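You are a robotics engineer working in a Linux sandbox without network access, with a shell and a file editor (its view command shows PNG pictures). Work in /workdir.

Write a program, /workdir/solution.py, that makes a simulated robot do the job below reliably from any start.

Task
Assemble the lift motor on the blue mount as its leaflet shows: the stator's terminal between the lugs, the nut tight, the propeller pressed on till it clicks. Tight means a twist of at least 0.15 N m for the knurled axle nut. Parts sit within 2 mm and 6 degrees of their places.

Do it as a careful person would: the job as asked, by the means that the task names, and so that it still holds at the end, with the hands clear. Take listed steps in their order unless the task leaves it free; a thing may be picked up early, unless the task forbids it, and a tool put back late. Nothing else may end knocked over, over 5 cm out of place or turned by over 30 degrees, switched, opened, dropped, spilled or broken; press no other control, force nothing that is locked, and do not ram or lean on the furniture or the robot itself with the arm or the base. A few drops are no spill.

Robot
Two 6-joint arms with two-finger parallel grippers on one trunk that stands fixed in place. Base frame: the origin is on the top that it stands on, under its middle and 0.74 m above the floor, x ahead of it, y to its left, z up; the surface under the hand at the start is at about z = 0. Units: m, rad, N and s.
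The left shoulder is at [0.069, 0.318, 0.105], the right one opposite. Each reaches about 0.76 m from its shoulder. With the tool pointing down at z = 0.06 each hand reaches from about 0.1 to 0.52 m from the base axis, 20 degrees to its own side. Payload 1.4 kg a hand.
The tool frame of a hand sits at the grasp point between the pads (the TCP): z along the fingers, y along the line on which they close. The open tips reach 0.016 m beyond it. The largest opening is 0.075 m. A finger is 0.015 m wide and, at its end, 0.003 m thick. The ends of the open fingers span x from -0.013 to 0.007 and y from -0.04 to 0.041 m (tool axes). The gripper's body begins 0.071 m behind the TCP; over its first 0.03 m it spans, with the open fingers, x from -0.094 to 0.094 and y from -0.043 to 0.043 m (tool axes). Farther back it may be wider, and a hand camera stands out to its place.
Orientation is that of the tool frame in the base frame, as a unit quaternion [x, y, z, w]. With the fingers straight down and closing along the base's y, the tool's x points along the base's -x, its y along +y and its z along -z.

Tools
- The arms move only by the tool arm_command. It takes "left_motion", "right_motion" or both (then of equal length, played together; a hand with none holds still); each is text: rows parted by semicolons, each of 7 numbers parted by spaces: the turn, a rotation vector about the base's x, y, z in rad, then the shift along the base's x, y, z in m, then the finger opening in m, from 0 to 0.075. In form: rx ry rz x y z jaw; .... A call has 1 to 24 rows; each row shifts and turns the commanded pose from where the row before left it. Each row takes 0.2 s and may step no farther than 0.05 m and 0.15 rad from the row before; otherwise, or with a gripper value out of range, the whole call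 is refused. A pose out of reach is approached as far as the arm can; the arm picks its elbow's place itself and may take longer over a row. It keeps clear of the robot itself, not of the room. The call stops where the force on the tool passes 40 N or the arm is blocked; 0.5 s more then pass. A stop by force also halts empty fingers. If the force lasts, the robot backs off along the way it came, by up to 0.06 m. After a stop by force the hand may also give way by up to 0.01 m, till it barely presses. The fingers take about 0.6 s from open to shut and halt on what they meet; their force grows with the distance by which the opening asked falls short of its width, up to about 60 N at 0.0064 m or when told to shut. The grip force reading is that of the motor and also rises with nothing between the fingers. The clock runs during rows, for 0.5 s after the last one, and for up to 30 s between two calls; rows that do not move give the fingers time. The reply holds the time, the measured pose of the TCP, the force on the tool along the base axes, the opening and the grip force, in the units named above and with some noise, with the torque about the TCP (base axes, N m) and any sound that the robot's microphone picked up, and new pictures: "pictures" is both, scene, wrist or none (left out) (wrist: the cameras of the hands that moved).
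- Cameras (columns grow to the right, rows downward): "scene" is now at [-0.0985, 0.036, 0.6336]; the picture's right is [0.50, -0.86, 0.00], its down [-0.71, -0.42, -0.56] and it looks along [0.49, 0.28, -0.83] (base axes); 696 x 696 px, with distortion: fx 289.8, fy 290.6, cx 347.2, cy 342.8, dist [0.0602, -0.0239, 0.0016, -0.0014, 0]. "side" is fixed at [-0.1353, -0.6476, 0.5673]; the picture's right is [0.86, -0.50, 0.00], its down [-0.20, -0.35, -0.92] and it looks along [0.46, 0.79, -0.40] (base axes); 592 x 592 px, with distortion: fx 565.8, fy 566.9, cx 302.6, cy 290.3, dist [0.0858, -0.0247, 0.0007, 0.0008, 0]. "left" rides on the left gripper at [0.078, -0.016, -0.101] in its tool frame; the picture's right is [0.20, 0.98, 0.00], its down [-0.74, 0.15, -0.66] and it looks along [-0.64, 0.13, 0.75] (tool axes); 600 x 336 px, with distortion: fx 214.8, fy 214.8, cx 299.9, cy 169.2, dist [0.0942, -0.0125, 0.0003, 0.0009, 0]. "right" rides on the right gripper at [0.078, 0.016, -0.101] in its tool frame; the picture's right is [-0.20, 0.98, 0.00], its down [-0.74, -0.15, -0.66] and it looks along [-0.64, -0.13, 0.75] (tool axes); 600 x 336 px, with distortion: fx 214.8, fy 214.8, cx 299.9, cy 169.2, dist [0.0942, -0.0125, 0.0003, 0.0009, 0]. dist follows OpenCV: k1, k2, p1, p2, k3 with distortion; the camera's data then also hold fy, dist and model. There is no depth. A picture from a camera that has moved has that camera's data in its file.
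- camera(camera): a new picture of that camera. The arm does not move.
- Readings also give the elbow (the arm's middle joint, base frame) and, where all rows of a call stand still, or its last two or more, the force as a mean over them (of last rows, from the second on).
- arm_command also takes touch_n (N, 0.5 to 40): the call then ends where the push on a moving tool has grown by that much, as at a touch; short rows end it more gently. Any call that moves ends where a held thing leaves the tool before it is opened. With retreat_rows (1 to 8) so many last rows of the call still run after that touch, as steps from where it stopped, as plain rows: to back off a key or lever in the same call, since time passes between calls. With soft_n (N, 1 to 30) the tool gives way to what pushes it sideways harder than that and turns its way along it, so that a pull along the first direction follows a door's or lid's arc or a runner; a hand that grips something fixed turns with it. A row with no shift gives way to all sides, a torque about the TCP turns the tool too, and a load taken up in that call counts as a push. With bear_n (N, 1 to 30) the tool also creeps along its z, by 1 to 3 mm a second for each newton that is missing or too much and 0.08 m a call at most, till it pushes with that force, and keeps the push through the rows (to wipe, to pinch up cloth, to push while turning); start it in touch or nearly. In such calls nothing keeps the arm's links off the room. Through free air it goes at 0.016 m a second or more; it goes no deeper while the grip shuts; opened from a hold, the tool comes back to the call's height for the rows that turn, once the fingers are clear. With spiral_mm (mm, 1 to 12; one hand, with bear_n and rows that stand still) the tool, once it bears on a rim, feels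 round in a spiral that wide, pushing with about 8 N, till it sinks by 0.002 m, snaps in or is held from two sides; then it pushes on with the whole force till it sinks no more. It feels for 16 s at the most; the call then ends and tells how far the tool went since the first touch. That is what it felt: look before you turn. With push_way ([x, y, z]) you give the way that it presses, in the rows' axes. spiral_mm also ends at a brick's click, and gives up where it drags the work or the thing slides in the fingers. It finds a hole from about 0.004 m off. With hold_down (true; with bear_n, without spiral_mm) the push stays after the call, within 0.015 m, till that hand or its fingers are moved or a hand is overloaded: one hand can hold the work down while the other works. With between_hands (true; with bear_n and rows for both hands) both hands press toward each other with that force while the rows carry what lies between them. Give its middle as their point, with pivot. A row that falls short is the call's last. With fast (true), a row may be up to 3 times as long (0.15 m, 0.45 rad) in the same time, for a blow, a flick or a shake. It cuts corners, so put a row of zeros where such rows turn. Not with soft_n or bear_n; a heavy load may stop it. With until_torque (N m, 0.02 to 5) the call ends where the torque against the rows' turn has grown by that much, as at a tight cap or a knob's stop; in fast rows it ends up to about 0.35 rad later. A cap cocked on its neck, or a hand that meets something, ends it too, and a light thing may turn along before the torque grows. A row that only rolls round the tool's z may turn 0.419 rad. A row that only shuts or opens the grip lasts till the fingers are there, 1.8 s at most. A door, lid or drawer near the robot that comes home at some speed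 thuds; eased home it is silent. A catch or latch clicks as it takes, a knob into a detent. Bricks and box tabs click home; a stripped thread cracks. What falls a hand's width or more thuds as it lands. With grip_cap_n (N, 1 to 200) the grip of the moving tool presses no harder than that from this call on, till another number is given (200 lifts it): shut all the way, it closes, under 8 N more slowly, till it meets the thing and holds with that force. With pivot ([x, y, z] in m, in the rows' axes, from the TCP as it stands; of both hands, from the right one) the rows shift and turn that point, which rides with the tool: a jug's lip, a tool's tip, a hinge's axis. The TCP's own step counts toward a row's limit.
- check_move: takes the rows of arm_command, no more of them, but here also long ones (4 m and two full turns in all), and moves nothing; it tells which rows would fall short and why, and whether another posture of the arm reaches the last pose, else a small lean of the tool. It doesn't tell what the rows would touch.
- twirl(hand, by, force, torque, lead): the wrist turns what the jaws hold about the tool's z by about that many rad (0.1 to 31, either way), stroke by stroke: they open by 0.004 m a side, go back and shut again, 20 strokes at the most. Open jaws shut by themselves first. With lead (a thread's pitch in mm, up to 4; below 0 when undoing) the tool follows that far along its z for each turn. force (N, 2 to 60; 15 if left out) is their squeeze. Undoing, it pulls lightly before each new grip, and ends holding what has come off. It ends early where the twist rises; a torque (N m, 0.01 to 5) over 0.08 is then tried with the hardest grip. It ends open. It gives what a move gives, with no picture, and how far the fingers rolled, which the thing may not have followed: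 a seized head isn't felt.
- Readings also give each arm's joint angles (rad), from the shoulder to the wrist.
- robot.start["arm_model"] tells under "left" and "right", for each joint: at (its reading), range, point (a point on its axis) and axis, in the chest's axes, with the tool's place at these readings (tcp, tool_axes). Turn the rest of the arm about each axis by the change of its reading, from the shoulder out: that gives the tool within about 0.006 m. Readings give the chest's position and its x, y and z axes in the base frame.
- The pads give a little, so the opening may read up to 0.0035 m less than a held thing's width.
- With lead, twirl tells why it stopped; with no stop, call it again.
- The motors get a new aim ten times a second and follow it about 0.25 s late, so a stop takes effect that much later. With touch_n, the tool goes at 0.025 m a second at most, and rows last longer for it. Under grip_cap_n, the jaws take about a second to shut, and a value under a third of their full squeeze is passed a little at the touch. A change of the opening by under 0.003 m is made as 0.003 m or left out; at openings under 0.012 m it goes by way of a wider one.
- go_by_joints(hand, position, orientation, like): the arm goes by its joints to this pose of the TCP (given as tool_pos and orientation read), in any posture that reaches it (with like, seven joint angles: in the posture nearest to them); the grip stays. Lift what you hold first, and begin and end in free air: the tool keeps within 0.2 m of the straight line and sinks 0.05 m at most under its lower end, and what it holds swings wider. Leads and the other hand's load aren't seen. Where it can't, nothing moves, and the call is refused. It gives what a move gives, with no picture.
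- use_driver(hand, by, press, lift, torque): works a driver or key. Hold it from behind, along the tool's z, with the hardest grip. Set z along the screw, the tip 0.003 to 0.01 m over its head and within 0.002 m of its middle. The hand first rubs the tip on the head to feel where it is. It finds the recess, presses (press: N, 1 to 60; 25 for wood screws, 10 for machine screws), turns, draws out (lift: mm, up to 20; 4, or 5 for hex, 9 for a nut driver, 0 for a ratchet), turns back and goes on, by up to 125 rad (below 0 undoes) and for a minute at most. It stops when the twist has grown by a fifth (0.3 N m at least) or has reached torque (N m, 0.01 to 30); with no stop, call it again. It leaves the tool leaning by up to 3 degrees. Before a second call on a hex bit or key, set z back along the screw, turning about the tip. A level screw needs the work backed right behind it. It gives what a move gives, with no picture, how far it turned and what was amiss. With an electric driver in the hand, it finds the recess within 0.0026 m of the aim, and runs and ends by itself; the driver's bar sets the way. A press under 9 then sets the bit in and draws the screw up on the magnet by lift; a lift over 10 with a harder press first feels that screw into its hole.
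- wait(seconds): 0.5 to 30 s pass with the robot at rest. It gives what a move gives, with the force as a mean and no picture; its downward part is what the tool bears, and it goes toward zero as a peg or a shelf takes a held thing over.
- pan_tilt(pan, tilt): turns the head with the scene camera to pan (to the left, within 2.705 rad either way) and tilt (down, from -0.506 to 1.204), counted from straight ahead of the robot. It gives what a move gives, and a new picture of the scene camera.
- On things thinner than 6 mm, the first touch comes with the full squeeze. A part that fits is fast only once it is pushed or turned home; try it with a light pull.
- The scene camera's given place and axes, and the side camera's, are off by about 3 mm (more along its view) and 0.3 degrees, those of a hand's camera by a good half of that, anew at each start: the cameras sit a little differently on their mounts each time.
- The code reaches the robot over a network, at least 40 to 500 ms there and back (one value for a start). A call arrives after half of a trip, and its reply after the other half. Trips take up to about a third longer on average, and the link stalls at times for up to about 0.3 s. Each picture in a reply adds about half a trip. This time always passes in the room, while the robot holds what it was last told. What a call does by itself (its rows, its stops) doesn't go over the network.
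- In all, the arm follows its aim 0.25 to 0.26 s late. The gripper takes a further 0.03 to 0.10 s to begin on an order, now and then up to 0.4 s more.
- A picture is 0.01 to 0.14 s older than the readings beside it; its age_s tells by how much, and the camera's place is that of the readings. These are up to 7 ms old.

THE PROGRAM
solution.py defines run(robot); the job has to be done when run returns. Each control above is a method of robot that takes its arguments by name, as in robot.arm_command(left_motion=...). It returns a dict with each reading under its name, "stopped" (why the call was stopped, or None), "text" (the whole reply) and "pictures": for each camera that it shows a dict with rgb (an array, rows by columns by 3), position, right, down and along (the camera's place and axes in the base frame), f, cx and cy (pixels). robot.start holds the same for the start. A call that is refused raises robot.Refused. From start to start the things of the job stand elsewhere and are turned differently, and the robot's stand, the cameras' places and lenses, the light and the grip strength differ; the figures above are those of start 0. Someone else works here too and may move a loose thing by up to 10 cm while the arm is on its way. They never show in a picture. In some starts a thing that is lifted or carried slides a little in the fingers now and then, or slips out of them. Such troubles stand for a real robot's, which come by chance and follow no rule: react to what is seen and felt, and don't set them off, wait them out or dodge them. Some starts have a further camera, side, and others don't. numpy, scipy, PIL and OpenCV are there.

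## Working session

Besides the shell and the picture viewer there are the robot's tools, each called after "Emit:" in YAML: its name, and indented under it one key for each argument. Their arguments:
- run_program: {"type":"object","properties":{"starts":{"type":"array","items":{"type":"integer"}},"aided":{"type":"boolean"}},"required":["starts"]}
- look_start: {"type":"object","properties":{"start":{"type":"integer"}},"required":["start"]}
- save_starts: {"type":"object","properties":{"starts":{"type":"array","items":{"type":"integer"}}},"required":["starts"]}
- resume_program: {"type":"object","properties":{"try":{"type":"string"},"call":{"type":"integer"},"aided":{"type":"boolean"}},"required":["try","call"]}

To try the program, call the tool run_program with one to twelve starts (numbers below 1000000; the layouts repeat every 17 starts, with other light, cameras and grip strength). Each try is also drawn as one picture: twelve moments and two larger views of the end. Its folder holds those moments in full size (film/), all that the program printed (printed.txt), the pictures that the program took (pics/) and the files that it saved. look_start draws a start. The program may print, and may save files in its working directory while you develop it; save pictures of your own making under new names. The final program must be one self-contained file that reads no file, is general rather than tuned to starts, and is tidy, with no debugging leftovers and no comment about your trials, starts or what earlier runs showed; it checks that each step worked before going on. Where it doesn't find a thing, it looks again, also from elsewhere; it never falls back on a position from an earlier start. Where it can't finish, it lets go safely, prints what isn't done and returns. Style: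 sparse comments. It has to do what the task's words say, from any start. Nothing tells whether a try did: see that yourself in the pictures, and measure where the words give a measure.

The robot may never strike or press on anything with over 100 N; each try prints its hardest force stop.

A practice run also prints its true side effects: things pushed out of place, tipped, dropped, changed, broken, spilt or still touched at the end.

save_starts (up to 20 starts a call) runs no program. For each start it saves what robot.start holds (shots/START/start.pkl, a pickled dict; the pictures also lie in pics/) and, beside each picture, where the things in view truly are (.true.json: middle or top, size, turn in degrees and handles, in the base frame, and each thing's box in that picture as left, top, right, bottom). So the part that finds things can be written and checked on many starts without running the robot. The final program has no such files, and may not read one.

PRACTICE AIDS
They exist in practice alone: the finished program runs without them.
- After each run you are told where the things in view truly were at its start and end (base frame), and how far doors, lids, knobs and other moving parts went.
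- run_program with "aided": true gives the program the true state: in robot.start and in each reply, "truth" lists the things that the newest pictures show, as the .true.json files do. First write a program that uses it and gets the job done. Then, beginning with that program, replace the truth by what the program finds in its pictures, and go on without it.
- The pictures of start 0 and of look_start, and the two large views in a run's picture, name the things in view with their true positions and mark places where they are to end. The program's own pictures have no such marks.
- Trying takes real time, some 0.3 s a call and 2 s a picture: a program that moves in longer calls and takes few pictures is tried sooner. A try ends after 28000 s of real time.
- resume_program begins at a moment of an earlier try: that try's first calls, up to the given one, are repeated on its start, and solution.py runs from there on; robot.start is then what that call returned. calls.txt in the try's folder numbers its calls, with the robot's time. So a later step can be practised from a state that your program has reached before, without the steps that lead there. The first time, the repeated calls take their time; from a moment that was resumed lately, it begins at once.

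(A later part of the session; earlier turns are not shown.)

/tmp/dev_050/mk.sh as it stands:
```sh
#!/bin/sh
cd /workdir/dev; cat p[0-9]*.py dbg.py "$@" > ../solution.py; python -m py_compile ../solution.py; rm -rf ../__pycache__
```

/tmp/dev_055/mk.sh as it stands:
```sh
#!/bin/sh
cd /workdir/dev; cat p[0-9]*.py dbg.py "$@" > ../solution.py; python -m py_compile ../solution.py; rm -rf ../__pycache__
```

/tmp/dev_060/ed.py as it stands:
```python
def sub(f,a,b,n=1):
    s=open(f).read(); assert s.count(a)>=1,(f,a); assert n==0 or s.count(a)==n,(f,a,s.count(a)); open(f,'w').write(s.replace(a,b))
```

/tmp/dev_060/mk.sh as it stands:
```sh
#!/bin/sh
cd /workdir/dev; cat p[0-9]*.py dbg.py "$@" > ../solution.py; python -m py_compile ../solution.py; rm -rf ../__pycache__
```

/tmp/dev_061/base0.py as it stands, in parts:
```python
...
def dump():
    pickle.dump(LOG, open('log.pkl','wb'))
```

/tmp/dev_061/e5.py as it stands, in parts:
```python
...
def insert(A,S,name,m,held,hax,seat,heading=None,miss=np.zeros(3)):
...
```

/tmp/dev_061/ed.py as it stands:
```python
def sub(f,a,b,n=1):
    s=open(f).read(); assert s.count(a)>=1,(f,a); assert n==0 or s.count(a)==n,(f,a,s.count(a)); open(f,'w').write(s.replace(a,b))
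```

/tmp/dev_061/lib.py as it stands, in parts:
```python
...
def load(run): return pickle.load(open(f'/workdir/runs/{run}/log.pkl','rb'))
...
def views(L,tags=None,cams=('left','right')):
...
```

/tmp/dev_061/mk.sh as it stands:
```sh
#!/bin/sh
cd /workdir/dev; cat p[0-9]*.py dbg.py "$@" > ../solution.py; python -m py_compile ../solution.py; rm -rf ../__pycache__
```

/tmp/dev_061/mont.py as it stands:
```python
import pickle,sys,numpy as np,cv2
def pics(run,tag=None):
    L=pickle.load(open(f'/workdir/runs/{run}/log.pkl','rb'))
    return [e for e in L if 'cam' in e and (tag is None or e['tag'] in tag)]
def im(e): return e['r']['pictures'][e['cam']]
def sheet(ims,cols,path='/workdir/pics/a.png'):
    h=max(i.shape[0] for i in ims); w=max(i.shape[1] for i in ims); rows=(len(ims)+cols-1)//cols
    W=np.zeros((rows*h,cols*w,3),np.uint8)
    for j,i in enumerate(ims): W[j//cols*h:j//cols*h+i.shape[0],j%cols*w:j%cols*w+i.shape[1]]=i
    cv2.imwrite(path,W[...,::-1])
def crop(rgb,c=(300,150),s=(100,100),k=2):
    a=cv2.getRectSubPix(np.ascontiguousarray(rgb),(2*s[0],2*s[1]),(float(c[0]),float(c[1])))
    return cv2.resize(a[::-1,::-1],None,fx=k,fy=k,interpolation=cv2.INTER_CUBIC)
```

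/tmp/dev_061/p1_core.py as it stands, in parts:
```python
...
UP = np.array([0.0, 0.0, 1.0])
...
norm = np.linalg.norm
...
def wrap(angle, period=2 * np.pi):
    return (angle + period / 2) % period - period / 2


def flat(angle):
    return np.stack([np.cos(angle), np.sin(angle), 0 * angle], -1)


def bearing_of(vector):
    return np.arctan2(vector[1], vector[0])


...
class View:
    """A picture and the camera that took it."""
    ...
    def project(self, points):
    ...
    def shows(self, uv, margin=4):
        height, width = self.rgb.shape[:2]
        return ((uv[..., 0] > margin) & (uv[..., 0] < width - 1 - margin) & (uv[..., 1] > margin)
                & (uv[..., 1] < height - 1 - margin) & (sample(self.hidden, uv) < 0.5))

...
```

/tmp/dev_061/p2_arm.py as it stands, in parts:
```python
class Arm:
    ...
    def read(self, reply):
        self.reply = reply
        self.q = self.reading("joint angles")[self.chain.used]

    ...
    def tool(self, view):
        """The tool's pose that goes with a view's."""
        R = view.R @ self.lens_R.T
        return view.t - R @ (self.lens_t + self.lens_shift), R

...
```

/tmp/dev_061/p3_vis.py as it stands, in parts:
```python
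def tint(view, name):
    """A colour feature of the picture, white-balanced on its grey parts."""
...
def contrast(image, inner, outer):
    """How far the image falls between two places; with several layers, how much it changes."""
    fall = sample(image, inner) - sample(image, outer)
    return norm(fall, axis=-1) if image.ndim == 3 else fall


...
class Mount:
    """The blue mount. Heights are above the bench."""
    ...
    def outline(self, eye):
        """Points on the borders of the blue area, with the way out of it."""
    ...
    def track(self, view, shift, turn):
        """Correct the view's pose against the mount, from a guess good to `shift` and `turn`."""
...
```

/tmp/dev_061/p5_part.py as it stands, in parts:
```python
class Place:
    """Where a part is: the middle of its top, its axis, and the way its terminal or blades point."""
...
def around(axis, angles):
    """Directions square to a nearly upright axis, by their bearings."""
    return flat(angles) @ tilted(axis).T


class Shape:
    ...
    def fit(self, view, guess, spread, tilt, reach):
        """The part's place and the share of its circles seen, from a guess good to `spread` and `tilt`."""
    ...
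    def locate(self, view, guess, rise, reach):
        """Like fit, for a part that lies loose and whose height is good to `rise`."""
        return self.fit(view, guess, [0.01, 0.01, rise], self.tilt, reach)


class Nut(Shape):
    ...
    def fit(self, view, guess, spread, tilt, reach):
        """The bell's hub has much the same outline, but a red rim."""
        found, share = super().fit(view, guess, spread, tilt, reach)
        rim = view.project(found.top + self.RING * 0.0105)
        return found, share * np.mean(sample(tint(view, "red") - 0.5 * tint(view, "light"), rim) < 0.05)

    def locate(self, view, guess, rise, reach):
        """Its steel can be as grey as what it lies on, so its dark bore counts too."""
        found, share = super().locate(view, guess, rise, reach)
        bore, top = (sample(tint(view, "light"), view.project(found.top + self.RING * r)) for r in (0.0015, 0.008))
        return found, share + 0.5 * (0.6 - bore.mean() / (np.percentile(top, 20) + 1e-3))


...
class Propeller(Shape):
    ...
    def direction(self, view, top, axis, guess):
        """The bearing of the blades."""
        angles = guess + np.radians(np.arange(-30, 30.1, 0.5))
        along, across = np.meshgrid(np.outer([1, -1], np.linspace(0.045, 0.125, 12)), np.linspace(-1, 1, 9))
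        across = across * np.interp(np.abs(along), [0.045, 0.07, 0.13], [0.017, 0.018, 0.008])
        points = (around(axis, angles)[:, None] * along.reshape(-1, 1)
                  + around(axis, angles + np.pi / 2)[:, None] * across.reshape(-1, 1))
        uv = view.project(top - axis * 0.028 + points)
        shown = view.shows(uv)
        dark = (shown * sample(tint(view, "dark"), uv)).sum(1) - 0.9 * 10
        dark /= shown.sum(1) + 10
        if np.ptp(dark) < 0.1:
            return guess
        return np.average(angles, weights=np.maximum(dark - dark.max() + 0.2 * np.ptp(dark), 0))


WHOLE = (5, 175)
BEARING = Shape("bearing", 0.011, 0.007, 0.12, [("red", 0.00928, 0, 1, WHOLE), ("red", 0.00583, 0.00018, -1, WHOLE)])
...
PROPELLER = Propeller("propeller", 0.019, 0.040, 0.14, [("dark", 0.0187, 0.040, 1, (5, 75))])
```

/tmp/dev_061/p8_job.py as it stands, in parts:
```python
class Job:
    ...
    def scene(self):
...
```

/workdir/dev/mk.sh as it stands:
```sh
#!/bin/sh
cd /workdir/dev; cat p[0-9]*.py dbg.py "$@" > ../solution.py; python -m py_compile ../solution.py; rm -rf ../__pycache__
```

View /workdir/pics/a.png

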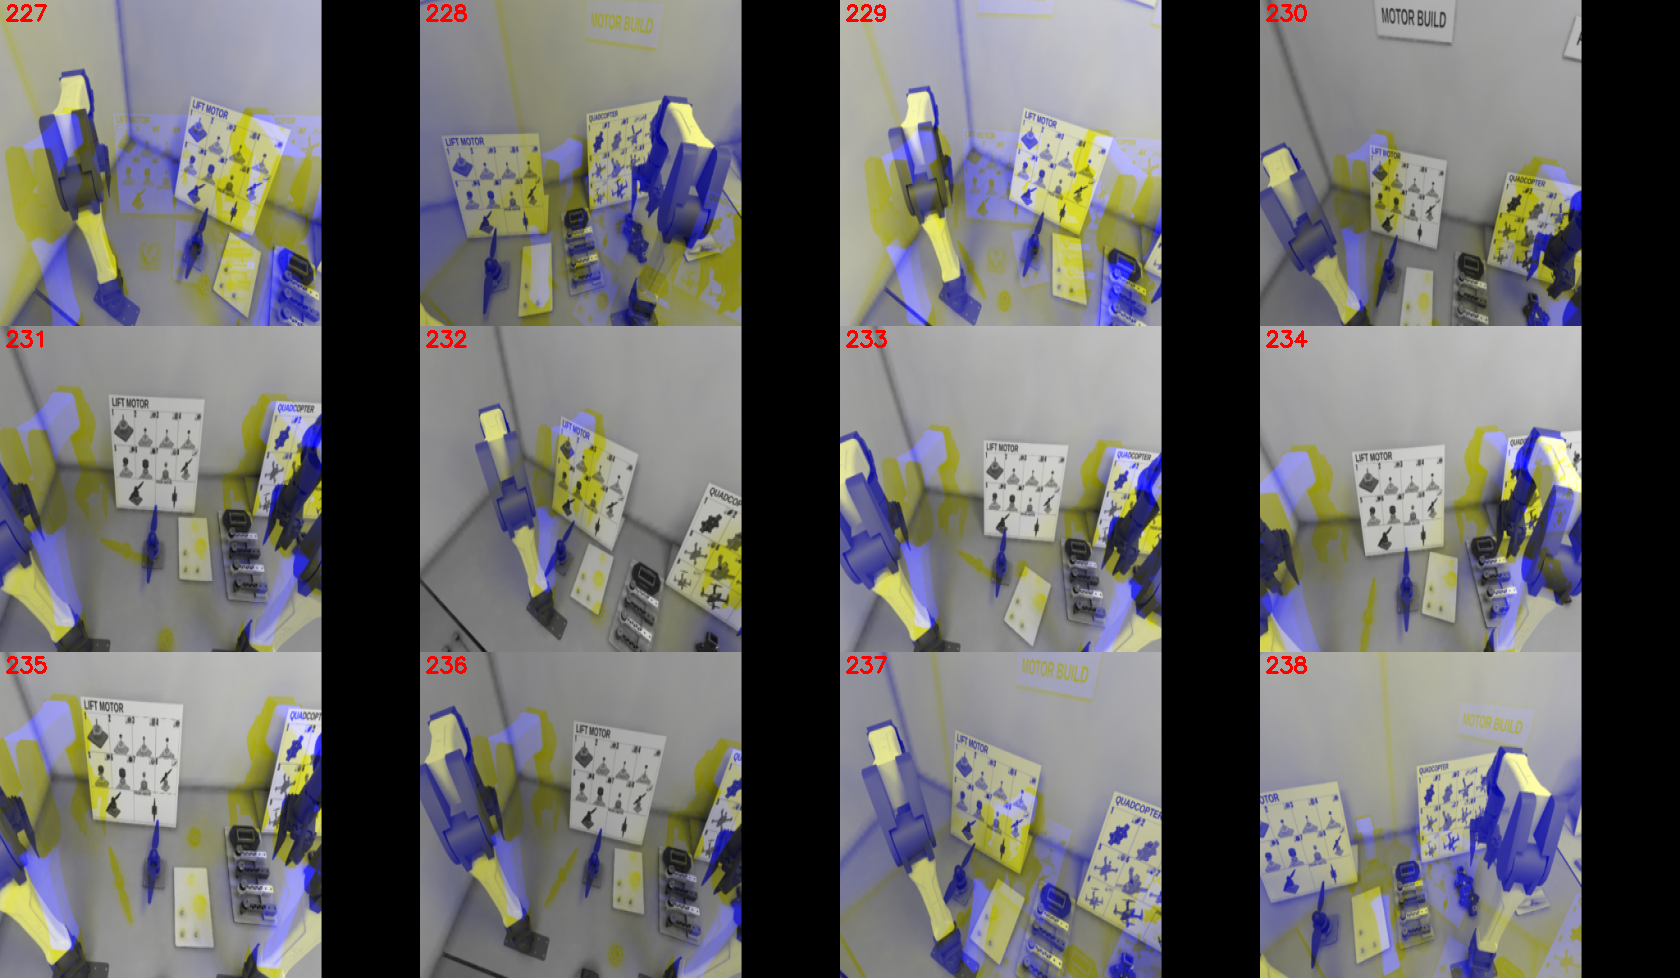

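```bash
cd /workdir; ls runs/062_start227/pics | grep scene | head -30; cat runs/062_start227/pics/$(ls runs/062_start227/pics | grep scene.json | tail -1); python - <<'EOF'
import cv2
print(cv2.imread('/workdir/runs/062_start227/film/00_0s.png').shape)
EOF
grep -h "measure\|axle\|held\| foot\|press" runs/060_start22[0-6]/notes.txt | grep -n "y-\?[0-9.]*)" | tail -5; for r in runs/060_start2*/notes.txt; do awk '/== propeller/{f=1} f' $r | grep -E "inspect|measure|axle" | sed -n '1p;$p' | cut -c1-170; done
```

```text
000_scene.json
000_scene.png
001_scene.json
001_scene.png
005_scene.json
005_scene.png
028_scene.json
028_scene.png
062_scene.json
062_scene.png
104_scene.json
104_scene.png
137_scene.json
137_scene.png
139_scene.json
139_scene.png
173_scene.json
173_scene.png
175_scene.json
175_scene.png
216_scene.json
216_scene.png
218_scene.json
218_scene.png
220_scene.json
220_scene.png
222_scene.json
222_scene.png
223_scene.json
223_scene.png
{"position": [-0.0974, 0.0302, 0.6317], "right": [0.4341, -0.9008, 0.0], "down": [-0.7589, -0.3657, -0.5389], "along": [0.4854, 0.2339, -0.8424], "f": 327.9, "cx": 347.2, "cy": 342.8, "fy": 328.9, "dist": [0.0602, -0.0239, 0.0016, -0.0014, 0], "model": "radial", "age_s": 0.045}(400, 640, 3)
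1526:358  foot 69 [-0.1 -0.1 86.7] [-5.8 3.9] T(268 301 z84-125 t0 y-90.0)
1528:361  foot 72 [-1.8 -0.2 72.6] [68.7 5.9] T(267 301 z60-121 t4 y-90.0)
1531:368 axle 0.310 [-0.0 0.1 98.1] [-999.6 28.8 1.4] T(266 300 z59-99 t0 y-90.0)
1532:368 axle 0.241 [0.1 -0.1 101.6] [-999.6 28.2 -2.7] T(266 300 z59-99 t0 y-90.0)
1533:368 axle 0.117 [0.0 -0.0 116.0] [-999.7 -25.8 -1.7] T(266 300 z59-99 t0 y-90.0)
366 inspect 0.867 0.911 [261.2 458.3 41.6] [768.6 639.7 -0.4] T(260 468 z0-40 t0 y131.0)
395 axle 0.155 [0.0 -0.0 114.6] [999.8 19.3 -0.3] T(266 350 z59-99 t0 y90.0)
383 inspect 0.856 0.679 [373.1 172.9 39.9] [314.4 949.3 -0.2] T(372 173 z-1-42 t1 y160.0)
424 axle 0.167 [-0.0 -0.0 116.2] [997.5 71.1 -0.4] T(367 51 z59-99 t0 y86.0)
370 inspect 0.839 0.821 [316.6 203.2 37.2] [868.9 495.0 0.4] T(322 200 z0-40 t0 y120.0)
396 axle 0.094 [0.0 0.0 116.5] [996.1 88.2 0.7] T(366 50 z59-99 t0 y88.0)
395 inspect 0.766 0.661 [317.9 207.3 34.9] [-938.8 344.4 -0.2] T(315 205 z0-40 t0 y-110.0)
424 axle 0.061 [0.0 0.0 117.4] [-994.9 -101.0 -0.8] T(366 50 z59-99 t0 y-93.0)
358 inspect 0.861 0.810 [226.4 518.8 42.7] [-987.7 156.6 0.1] T(220 511 z0-40 t0 y-98.0)
387 axle 0.167 [0.0 -0.1 115.2] [-999.8 -21.6 -0.3] T(267 400 z59-99 t0 y-90.0)
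363 inspect 0.788 0.808 [305.6 545.9 41.5] [972.2 234.3 -0.1] T(303 545 z0-40 t0 y-76.0)
392 axle 0.086 [0.0 -0.0 116.5] [999.9 -14.1 0.8] T(316 350 z59-99 t0 y-91.0)
412 inspect 0.768 0.786 [352.0 220.7 37.4] [-744.8 667.3 0.1] T(348 217 z0-40 t0 y49.0)
449 axle 0.125 [0.0 -0.0 115.6] [-997.3 -73.1 -0.3] T(366 50 z59-99 t0 y87.0)
366 inspect 0.723 0.839 [312.0 392.3 41.7] [-801.2 598.4 0.3] T(318 389 z0-40 t0 y54.0)
390 axle 0.150 [0.0 -0.1 115.7] [-999.9 -13.3 -0.2] T(316 300 z59-99 t0 y89.0)
422 inspect 0.874 0.679 [233.6 145.5 37.5] [914.7 404.2 -0.4] T(241 139 z0-40 t0 y-66.0)
451 axle 0.065 [-0.0 -0.0 115.8] [996.0 89.7 -0.3] T(367 50 z59-99 t0 y-93.0)
407 inspect 0.793 0.883 [421.3 137.4 38.7] [-444.4 895.9 0.2] T(427 141 z0-40 t0 y-151.0)
434 axle 0.167 [0.0 -0.1 116.1] [-998.7 51.7 -1.3] T(367 51 z59-99 t0 y-91.0)
341 inspect 0.785 0.776 [267.1 401.9 41.6] [-859.1 511.8 0.4] T(269 403 z0-40 t0 y-119.0)
368 axle 0.117 [0.0 -0.0 116.0] [-999.7 -25.8 -1.7] T(266 300 z59-99 t0 y-90.0)
```

```bash
cd /workdir; for r in runs/060_start2*/notes.txt runs/049_start*/notes.txt; do echo -n "$(echo $r | cut -d/ -f2) "; awk '/== propeller/{f=1} f' $r | python3 -c "
import sys,re,math
L=sys.stdin.read().split('\n')
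foot=[re.search(r't(\d+) y(-?[\d.]+)',l).groups() for l in L if ' foot' in l and 'T(' in l]
ax=[l for l in L if 'axle' in l and 'T(' in l]
def ang(l):
    w=re.findall(r'\[([^\]]*)\]',l)[1].split(); return round((math.degrees(math.atan2(float(w[1]),float(w[0])))+90)%180-90,1)
print([(int(t),round(float(y)%180-90)) for t,y in foot][-3:], [(ang(l), round(float(re.search(r' y(-?[\d.]+)',l).group(1))%180-90)) for l in ax[::3]], sum('press' in l for l in L))
"; done
```

```text
060_start215 [(1, 0), (1, 0), (3, 0)] [(-1.1, 0)] 2
060_start216 [(1, -3), (1, -3), (3, -3)] [(-0.0, -4)] 2
060_start217 [] [] 0
060_start218 [(1, -3), (0, -3), (2, -3)] [(0.8, -2)] 1
060_start219 [(1, -3), (1, -3), (2, -3)] [(0.7, -3)] 1
060_start220 [(1, 0), (1, 0), (4, 0)] [(-1.5, 0)] 2
060_start221 [(1, 0), (1, 0), (3, 0)] [(-1.9, -1)] 2
060_start222 [(1, -3), (1, -3), (3, -3)] [(0.0, -3)] 1
060_start223 [(0, -1), (0, -1), (4, -1)] [(-1.2, -1)] 2
060_start224 [(0, -3), (1, -3), (3, -3)] [(0.9, -3)] 2
060_start225 [(1, -1), (1, -1), (3, -1)] [(-2.5, -1)] 2
060_start226 [(0, 0), (0, 0), (4, 0)] [(-1.7, 0)] 2
049_start181 [(1, 0), (1, 0), (4, 0)] [(-1.7, -1)] 2
049_start182 [(1, -3), (1, -3), (2, -3)] [(1.8, -2)] 2
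049_start183 [(1, -8), (2, -4), (3, -4)] [(-1.2, -4)] 2
049_start184 [(1, -3), (1, -3), (2, -3)] [(1.4, -2)] 1
049_start185 [(1, -3), (1, -3), (3, -3)] [(0.4, -3)] 2
049_start186 [(1, 0), (1, 0), (4, 0)] [(-1.8, -1)] 2
049_start187 [(0, 1), (1, 1), (3, 1)] [(-1.5, 1)] 2
049_start188 [(1, 0), (0, -3), (2, -4)] [(1.0, -3)] 1
049_start189 [(1, 0), (0, 0), (4, 0)] [(-1.5, 0)] 2
049_start190 [(1, -3), (1, -3), (2, -3)] [(1.2, -3)] 2
049_start191 [(0, 2), (0, -1), (3, -2)] [(-2.0, -1)] 1
049_start192 [(0, 0), (0, 0), (3, 0)] [(-1.6, 0)] 2
```

```bash
cd /workdir; cat > /tmp/k21.py <<'EOF'
# leaflet: first film frame warped (by the head's turn) onto the last one
import sys,glob,cv2,json,numpy as np
tiles=[]
for run in sys.argv[1:]:
    d='/workdir/runs/'+run; J=sorted(glob.glob(d+'/pics/*scene.json')); c0,c1=json.load(open(J[0])),json.load(open(J[-1]))
    a=cv2.imread(J[0][:-4]+'png'); b=cv2.imread(sorted(glob.glob(d+'/film/*.png'))[-1]); h,w=b.shape[:2]
    b=cv2.resize(b[:,(w-h)//2:(w+h)//2],a.shape[:2])
    K=np.array([[c0['f'],0,c0['cx']],[0,c0['fy'],c0['cy']],[0,0,1]]); D=np.array(c0['dist'],float)
    R=lambda c: np.array([c['right'],c['down'],c['along']]).T
    uv=np.stack(np.meshgrid(np.arange(696.),np.arange(696.)),-1).reshape(-1,1,2)
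    ray=np.c_[cv2.undistortPoints(uv,K,D).reshape(-1,2),np.ones(696*696)]@R(c1).T
    P=c1['position']+ray/np.linalg.norm(ray,axis=1)[:,None]*0.87
    m=cv2.projectPoints((P-c0['position'])@R(c0),np.zeros(3),np.zeros(3),K,D)[0].reshape(696,696,2).astype(np.float32)
    a=cv2.remap(a,m,None,cv2.INTER_LINEAR); g=lambda x: cv2.cvtColor(x,cv2.COLOR_BGR2GRAY)
    o=np.dstack([g(a),g(b),g(b)])[60:420,60:620].copy(); cv2.putText(o,run[-3:],(5,20),0,.7,(0,0,255),2); tiles.append(o)
while len(tiles)%3: tiles.append(tiles[0]*0)
cv2.imwrite('/workdir/pics/a.png',np.vstack([np.hstack(tiles[i:i+3]) for i in range(0,len(tiles),3)]))
EOF
python /tmp/k21.py 062_start227 062_start228 062_start229 062_start237 062_start238
```

```text
(no output)
```

View /workdir/pics/a.png

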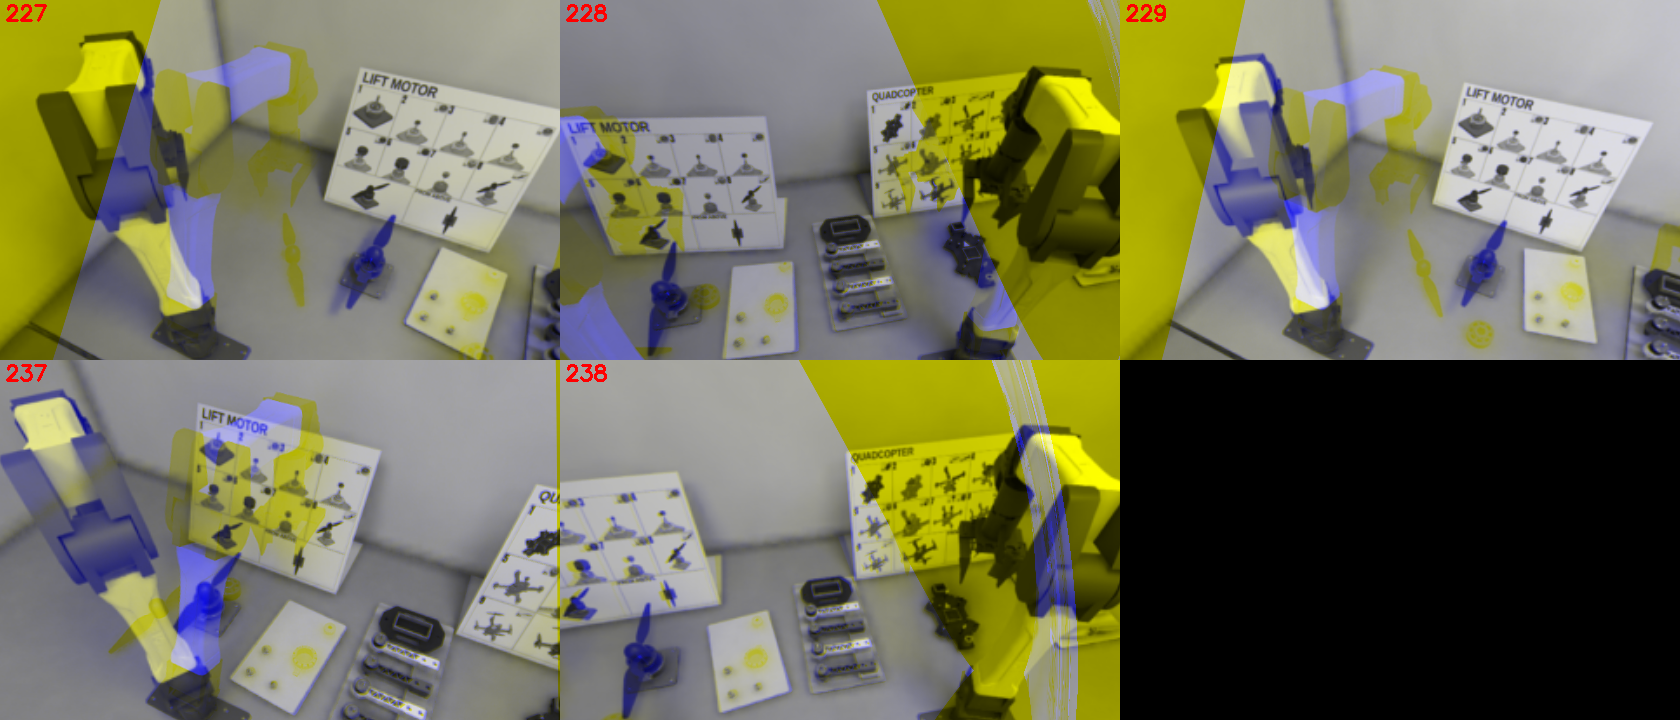

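```bash
cd /workdir/dev; cat lib.py; cat > /tmp/g1.py <<'EOF'
import sys,glob,pickle; sys.path.insert(0,'/workdir/dev')
from lib import *
D=[]
for d in sorted(glob.glob('/workdir/runs/060*/log.pkl')+glob.glob('/workdir/runs/049*/log.pkl')):
    run=d.split('/')[-2]; L=load(run)
    idx=[i for i,e in enumerate(L) if e.get('cam') in('left','right') and e.get('done')==6]
    print(run,[(i,L[i]['tag'].split(':')[1][:22]) for i in idx][-4:]); break
EOF
python /tmp/g1.py
```

```text
import pickle,sys,time
exec(''.join(open('/workdir/dev/'+f).read() for f in sorted(__import__('os').listdir('/workdir/dev')) if f.startswith('p') and f[1].isdigit()))
from mont import sheet,crop
np.set_printoptions(precision=3, suppress=True, linewidth=190)
def load(run): return pickle.load(open(f'/workdir/runs/{run}/log.pkl','rb'))
class Fake:
    def __init__(s,start): s.start=start
def views(L,tags=None,cams=('left','right')):
    arms={s:Arm(Fake(L[0]['r']),s) for s in ('left','right')}; out=[]
    for i,e in enumerate(L):
        if 'left_joint angles' in e['r']:
            for a in arms.values(): a.read(e['r'])
        if e.get('cam') in cams and (tags is None or any(e['tag'].startswith(t) for t in tags)):
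            v=View(e['r']['pictures'][e['cam']]); v.side=e['cam']; v.tag=e['tag']; v.i=i; v.e=e
            if v.side in arms:
                A=arms[v.side]; tR=v.R@A.lens_R.T; v.q=A.chain.solve(v.t-tR@A.lens_t,tR,A.q); v.gap=A.gap; v.A=A; cal=e.get('cal')
            if v.side in arms:
                if cal: A.errors,A.lens_shift=cal
                A.mask(v)
            out.append(v)
    return arms,out
def draw(v,pts,c=None,s=(90,90),k=2,cols=((255,255,0),(255,0,255),(0,255,0),(255,128,0))):
    c=np.array((300,120) if c is None else c,float); I=np.ascontiguousarray(crop(v.rgb,c,s,k))
    for P,col in zip(pts,cols):
        for u in np.reshape(P,(-1,2)):
            w=(c-u+np.array(s))*k-0.5
            if np.abs(w).max()<5000: cv2.circle(I,(int(w[0]*16),int(w[1]*16)),10,col,-1,cv2.LINE_AA,4)
    return I
049_start181 [(360, 'sight<gauge<aim<place<'), (362, 'sight<gauge<aim<place<'), (365, 'sight<gauge<enter<plac'), (372, 'sight<examine<<module>')]
```

```bash
cd /workdir/dev; cat > /tmp/g1.py <<'EOF'
import sys,glob,pickle; sys.path.insert(0,'/workdir/dev')
from lib import *
D=[]
for d in sorted(glob.glob('/workdir/runs/060*/log.pkl')+glob.glob('/workdir/runs/049*/log.pkl')):
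    run=d.split('/')[-2]; L=load(run)
    arms,V=views(L,['propeller:sight<examine','propeller:sight<gauge<aim','propeller:measure'])
    for kind in ('examine','aim','measure'):
        W=[v for v in V if kind in v.tag]
        if not W: continue
        v=W[-1] if kind!='measure' else W[0]; T=[t for t in v.e['r']['truth'] if 'spinner' in t['name']]
        if not T: continue
        T=T[0]; M=Mount(*v.e['mount'])
        if kind!='measure' and not M.track(v,0.004,0.015): continue
        if kind=='examine': top=M.centre+UP*0.099
        elif kind=='aim': top=v.A.tool(v)[0]+v.A.tool(v)[1]@v.e['held'][0]; 
        else: top=np.r_[T['centre'][:2],0.04]
        if kind=='aim':
            v.A.errors,v.A.lens_shift=v.e['cal']; p,R=v.A.tool(v); top=p+R@v.e['held'][0]
        yaw=np.radians(T['yaw']-90)+ (M.yaw if kind!='measure' else 0)
        f,share=PROPELLER.fit(v,Place(top,UP,flat(yaw)),[0.01,0.01,0.008] if kind=='measure' else [0.0005]*3,0.01,12 if kind=='measure' else 3)
        D.append(dict(run=run,kind=kind,rgb=v.rgb,t=v.t,R=v.R,K=v.K,dist=v.dist,hidden=v.hidden,top=f.top,yaw=yaw,side=v.side))
        print(run,kind,v.side,'%.1f'%np.degrees(wrap(bearing_of(f.way)-yaw,np.pi)),'cam %.0f'%np.degrees(wrap(bearing_of(v.t-f.top)-yaw,np.pi)),'%.1f'%np.degrees(M.yaw),end=' | ')
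    print()
pickle.dump(D,open('/tmp/prop.pkl','wb'))
EOF
python /tmp/g1.py; cat > /tmp/g2.py <<'EOF'
import sys,glob,pickle; sys.path.insert(0,'/workdir/dev')
from lib import *
D=pickle.load(open('/tmp/prop.pkl','rb'))
def mk(d):
    v=View.__new__(View); v.cache={}
    for k in ('rgb','t','R','K','dist','hidden'): setattr(v,k,d[k])
    return v
if __name__=='__main__':
    rows=[]
    for d in [d for d in D if d['kind']=='examine'][:5]+[d for d in D if d['kind']=='aim'][:3]+[d for d in D if d['kind']=='measure'][:4]:
        v=mk(d); a,b=np.meshgrid(np.arange(-.15,.15,.0005),np.arange(.035,-.035,-.0005))
        P=d['top']-UP*0.028+flat(d['yaw'])*a[...,None]+flat(d['yaw']+np.pi/2)*b[...,None]
        I=cv2.remap(v.rgb,v.project(P).astype(np.float32),None,cv2.INTER_LINEAR); I=(255*(I/255.)**0.6).astype(np.uint8); I[70]=(255,0,0)
        cv2.putText(I,'%s cam %s'%(d['kind'],((v.t-d['top'])@np.c_[flat(d['yaw']),flat(d['yaw']+np.pi/2),UP]*1000).round()),(5,14),0,.5,(255,255,0),1); rows.append(I)
    cv2.imwrite('/workdir/pics/a.png',np.hstack([np.vstack(rows[:6]),np.vstack(rows[6:])])[...,::-1])
EOF
python /tmp/g2.py
```

```text
049_start181 examine left -0.7 cam 41 0.0 | 049_start181 aim left 0.8 cam 40 0.0 | 049_start181 measure left -1.3 cam 41 0.0 | 
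049_start182 examine left 3.8 cam -21 0.0 | 049_start182 aim left 3.0 cam -20 0.0 | 049_start182 measure left 0.5 cam -19 0.0 | 
049_start183 examine left 2.7 cam -17 0.0 | 049_start183 aim left 5.0 cam -16 0.0 | 049_start183 measure left 4.0 cam -19 0.0 | 
049_start184 examine left 3.5 cam -22 0.0 | 049_start184 aim left 4.3 cam -21 0.0 | 049_start184 measure left 2.8 cam -21 0.0 | 
049_start185 examine left 3.4 cam -19 0.0 | 049_start185 aim left 3.4 cam -20 0.0 | 049_start185 measure left 1.8 cam -20 0.0 | 
049_start186 examine left -0.8 cam 40 0.0 | 049_start186 aim left 0.5 cam 38 0.0 | 049_start186 measure left -3.6 cam 38 0.0 | 
049_start187 examine left -2.7 cam 35 0.0 | 049_start187 aim left -0.7 cam 35 0.0 | 049_start187 measure left -2.3 cam 40 0.0 | 
049_start188 examine left 3.9 cam -22 0.0 | 049_start188 aim left 1.8 cam -21 0.0 | 049_start188 measure left 2.8 cam -22 0.0 | 
049_start189 examine left -1.6 cam 38 0.0 | 049_start189 aim left 0.1 cam 38 0.0 | 049_start189 measure left -4.2 cam 38 0.0 | 
049_start190 examine left 4.1 cam -20 0.0 | 049_start190 aim left 2.8 cam -19 0.0 | 049_start190 measure left 2.9 cam -19 0.0 | 
049_start191 examine left -1.0 cam 30 0.0 | 049_start191 aim left 1.0 cam 36 0.0 | 049_start191 measure left -4.0 cam 36 0.0 | 
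049_start192 examine left -1.8 cam 37 0.0 | 049_start192 aim left 0.5 cam 38 0.0 | 049_start192 measure left -3.8 cam 38 0.0 | 
060_start215 examine left -1.1 cam 40 0.0 | 060_start215 aim left 1.0 cam 39 0.0 | 060_start215 measure left -1.6 cam 41 0.0 | 
060_start216 examine left 4.0 cam -14 0.0 | 060_start216 aim left 3.9 cam -14 0.0 | 060_start216 measure left 0.1 cam -15 0.0 | 

060_start218 examine left 2.8 cam -22 0.0 | 060_start218 aim left 2.6 cam -20 0.0 | 060_start218 measure left 2.3 cam -20 0.0 | 
060_start219 examine left 3.8 cam -20 0.0 | 060_start219 aim left 3.1 cam -20 0.0 | 060_start219 measure left 2.3 cam -22 0.0 | 
060_start220 examine left -1.5 cam 40 0.0 | 060_start220 aim left 0.2 cam 38 0.0 | 060_start220 measure left -4.2 cam 39 0.0 | 
060_start221 examine left -0.9 cam 39 0.0 | 060_start221 aim left 0.6 cam 39 0.0 | 060_start221 measure left -2.8 cam 39 0.0 | 
060_start222 examine left 3.0 cam -22 0.0 | 060_start222 aim left 3.4 cam -21 0.0 | 060_start222 measure left 3.3 cam -20 0.0 | 
060_start223 examine left -0.1 cam 40 0.0 | 060_start223 aim left 0.9 cam 40 0.0 | 060_start223 measure left -3.0 cam 38 0.0 | 
060_start224 examine left 3.8 cam -19 0.0 | 060_start224 aim left 3.4 cam -19 0.0 | 060_start224 measure left 2.8 cam -20 0.0 | 
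060_start225 examine left -1.5 cam 32 0.0 | 060_start225 aim left 0.6 cam 38 0.0 | 060_start225 measure left -4.1 cam 37 0.0 | 
060_start226 examine left -1.6 cam 38 0.0 | 060_start226 aim left 0.1 cam 37 0.0 | 060_start226 measure left -3.5 cam 38 0.0 | 
```

View /workdir/pics/a.png

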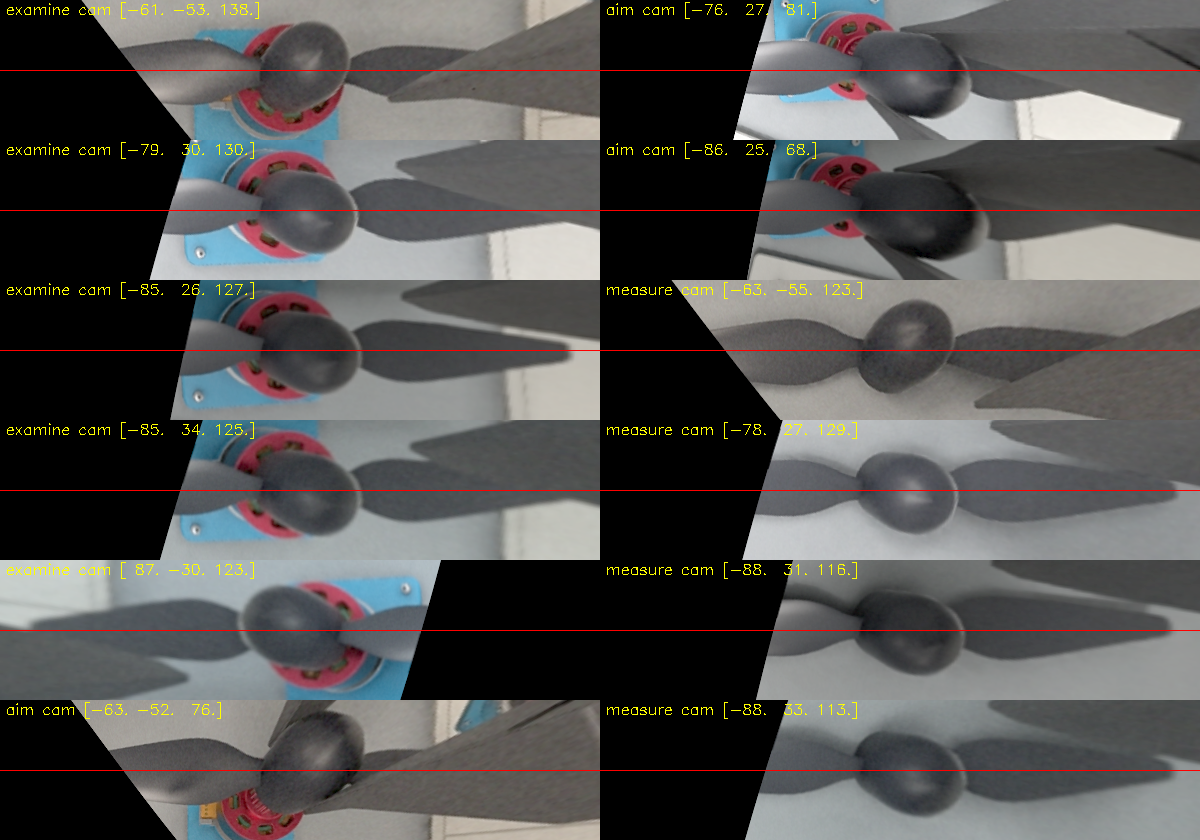

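```bash
cd /workdir/dev; cat > /tmp/g3.py <<'EOF'
import sys; sys.path.insert(0,'/tmp')
from g2 import *
def new(view, top, axis, guess, mix, inset=0.0025):
    angles = guess + np.radians(np.arange(-30, 30.1, 0.5))
    along, side = np.meshgrid(np.outer([1, -1], np.linspace(0.04, 0.125, 18)), [1, -1])
    width = np.interp(np.abs(along), [0.035, 0.05, 0.075, 0.13], [0.0125, 0.0152, 0.0132, 0.0052])
    inner, outer = (view.project(top - axis * 0.028 + around(axis, angles)[:, None] * along.reshape(-1, 1)
                    + around(axis, angles + np.pi / 2)[:, None] * (side * (width + margin)).reshape(-1, 1)) for margin in (-inset, inset))
    shown = view.shows(inner) & view.shows(outer)
    fall = np.clip(contrast(tint(view, "dark"), inner, outer), -mix, 0.2)
    score = (shown * fall).sum(1)
    if score.max() < 1: return guess, score.max()
    return np.average(angles, weights=np.maximum(score - 0.8 * score.max(), 0)), score.max()
rng=np.random.default_rng(0); V=[mk(d) for d in D]
for mix,inset in ((0,.0025),(0.1,.0025),(0.1,.004),(0.2,.004)):
    out={}
    for d,v in zip(D,V):
        for g in (-0.3,0,0.3):
            a,s=new(v,d['top'],UP,d['yaw']+g,mix,inset)
            out.setdefault((d['kind'],bool(wrap(bearing_of(v.t-d['top'])-d['yaw'],np.pi)>0)),[]).append((np.degrees(a-d['yaw']),s))
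    print(mix,inset,' '.join('%s%d %.1f±%.1f max%.1f smin%.1f |'%(k[0][:3],k[1],np.mean(x,0)[0],np.std(x,0)[0],np.abs(x).max(0)[0],np.min(x,0)[1]) for k,x in sorted(out.items())))
EOF
python /tmp/g3.py
```

```text
0 0.0025 aim0 -1.0±0.4 max1.7 smin3.2 | aim1 -0.4±0.4 max1.0 smin3.6 | exa0 -0.7±0.3 max1.0 smin5.1 | exa1 -0.4±0.3 max0.9 smin4.3 | mea0 0.1±0.5 max1.6 smin5.4 | mea1 -1.0±0.7 max1.9 smin4.9 |
0.1 0.0025 aim0 -1.0±0.4 max1.7 smin3.0 | aim1 -0.3±0.4 max1.0 smin3.5 | exa0 -0.7±0.3 max1.0 smin5.1 | exa1 -0.1±0.3 max0.7 smin4.0 | mea0 0.2±0.5 max1.6 smin4.9 | mea1 -0.7±0.7 max1.9 smin4.7 |
0.1 0.004 aim0 -1.2±0.3 max1.7 smin3.4 | aim1 -0.9±0.3 max1.7 smin4.5 | exa0 -0.9±0.5 max1.6 smin5.5 | exa1 0.4±0.3 max0.9 smin4.8 | mea0 -0.2±0.5 max0.9 smin5.9 | mea1 -0.0±0.5 max1.4 smin4.8 |
0.2 0.004 aim0 -1.2±0.3 max1.7 smin3.3 | aim1 -0.9±0.3 max1.7 smin4.5 | exa0 -0.9±0.5 max1.6 smin5.5 | exa1 0.5±0.3 max1.0 smin4.8 | mea0 -0.2±0.5 max0.9 smin5.6 | mea1 0.2±0.3 max0.6 smin4.8 |
```

```bash
cd /workdir/dev; cat > /tmp/ed2.py <<'EOF'
from ed import sub
s=open('p5_part.py').read(); a=s.index('        """The bearing of the blades."""'); b=s.index('WHOLE = (5, 175)')
s=s[:a]+'''        """The bearing of the blades, from their outline."""
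        angles = guess + np.radians(np.arange(-30, 30.1, 0.5))
        along, side = np.reshape(np.meshgrid(np.outer([1, -1], np.linspace(0.04, 0.125, 18)), [1, -1]), (2, -1, 1))
        width = np.interp(np.abs(along), [0.035, 0.05, 0.075, 0.13], [0.0125, 0.0152, 0.0132, 0.0052])
        spine = top - axis * 0.028 + around(axis, angles)[:, None] * along
        across = around(axis, angles + np.pi / 2)[:, None] * side
        inner, outer = (view.project(spine + across * (width + margin)) for margin in (-0.003, 0.003))
        fall = np.clip(contrast(tint(view, "dark"), inner, outer), -0.1, 0.2)
        score = (fall * view.shows(inner) * view.shows(outer)).sum(1)
        return np.average(angles, weights=np.maximum(score - 0.8 * score.max(), 0)) if score.max() > 1 else guess


'''+s[b:]
open('p5_part.py','w').write(s)
EOF
PYTHONPATH=. python /tmp/ed2.py; cat > /tmp/g4.py <<'EOF'
import sys,glob; sys.path.insert(0,'/workdir/dev')
from lib import *
rng=np.random.default_rng(0); E={}
for d in sorted(glob.glob('/workdir/runs/060*/log.pkl')+glob.glob('/workdir/runs/049*/log.pkl')+glob.glob('/workdir/runs/050*/log.pkl')+glob.glob('/workdir/runs/045*/log.pkl')):
    run=d.split('/')[-2]; L=load(run)
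    arms,V=views(L,['propeller:hover<inspect','propeller:measure','propeller:take'])
    for v in V:
        T=[t for t in v.e['r']['truth'] if 'spinner' in t['name']]
        if not T or T[0]['tilt']>5 or T[0]['foot_top_z'][1]>0.05: continue
        T=T[0]; yaw=np.radians(T['yaw']-90)
        f,share=PROPELLER.locate(v,Place(np.r_[T['centre'][:2],0.04],UP,flat(yaw+rng.uniform(-.25,.25))),0.006,18)
        e=np.degrees(wrap(bearing_of(f.way)-yaw,np.pi)); E.setdefault(v.tag.split(':')[1][:5],[]).append(e)
        if abs(e)>3.5: print(run,v.i,v.tag[:30],'%.1f'%e,'%.2f'%share)
for k,x in E.items(): print(k,len(x),np.mean(x).round(2),np.std(x).round(2),np.abs(x).max().round(1))
EOF
python /tmp/g4.py
```

```text
049_start183 384 propeller:take<<module><_run_c -3.7 0.52
049_start185 414 propeller:take<<module><_run_c -4.4 0.58
049_start188 1045 propeller:take<<module><_run_c -4.2 0.50
050_start202 426 propeller:take<<module><_run_c -4.5 0.43
060_start219 406 propeller:take<<module><_run_c -4.5 0.56
060_start222 423 propeller:take<<module><_run_c -4.0 0.48
hover 44 -0.4 0.99 2.3
measu 143 -0.88 0.95 3.1
take< 44 -2.15 1.42 4.5
```

```bash
cd /workdir/dev; ./mk.sh
```

```text
(no output)
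```

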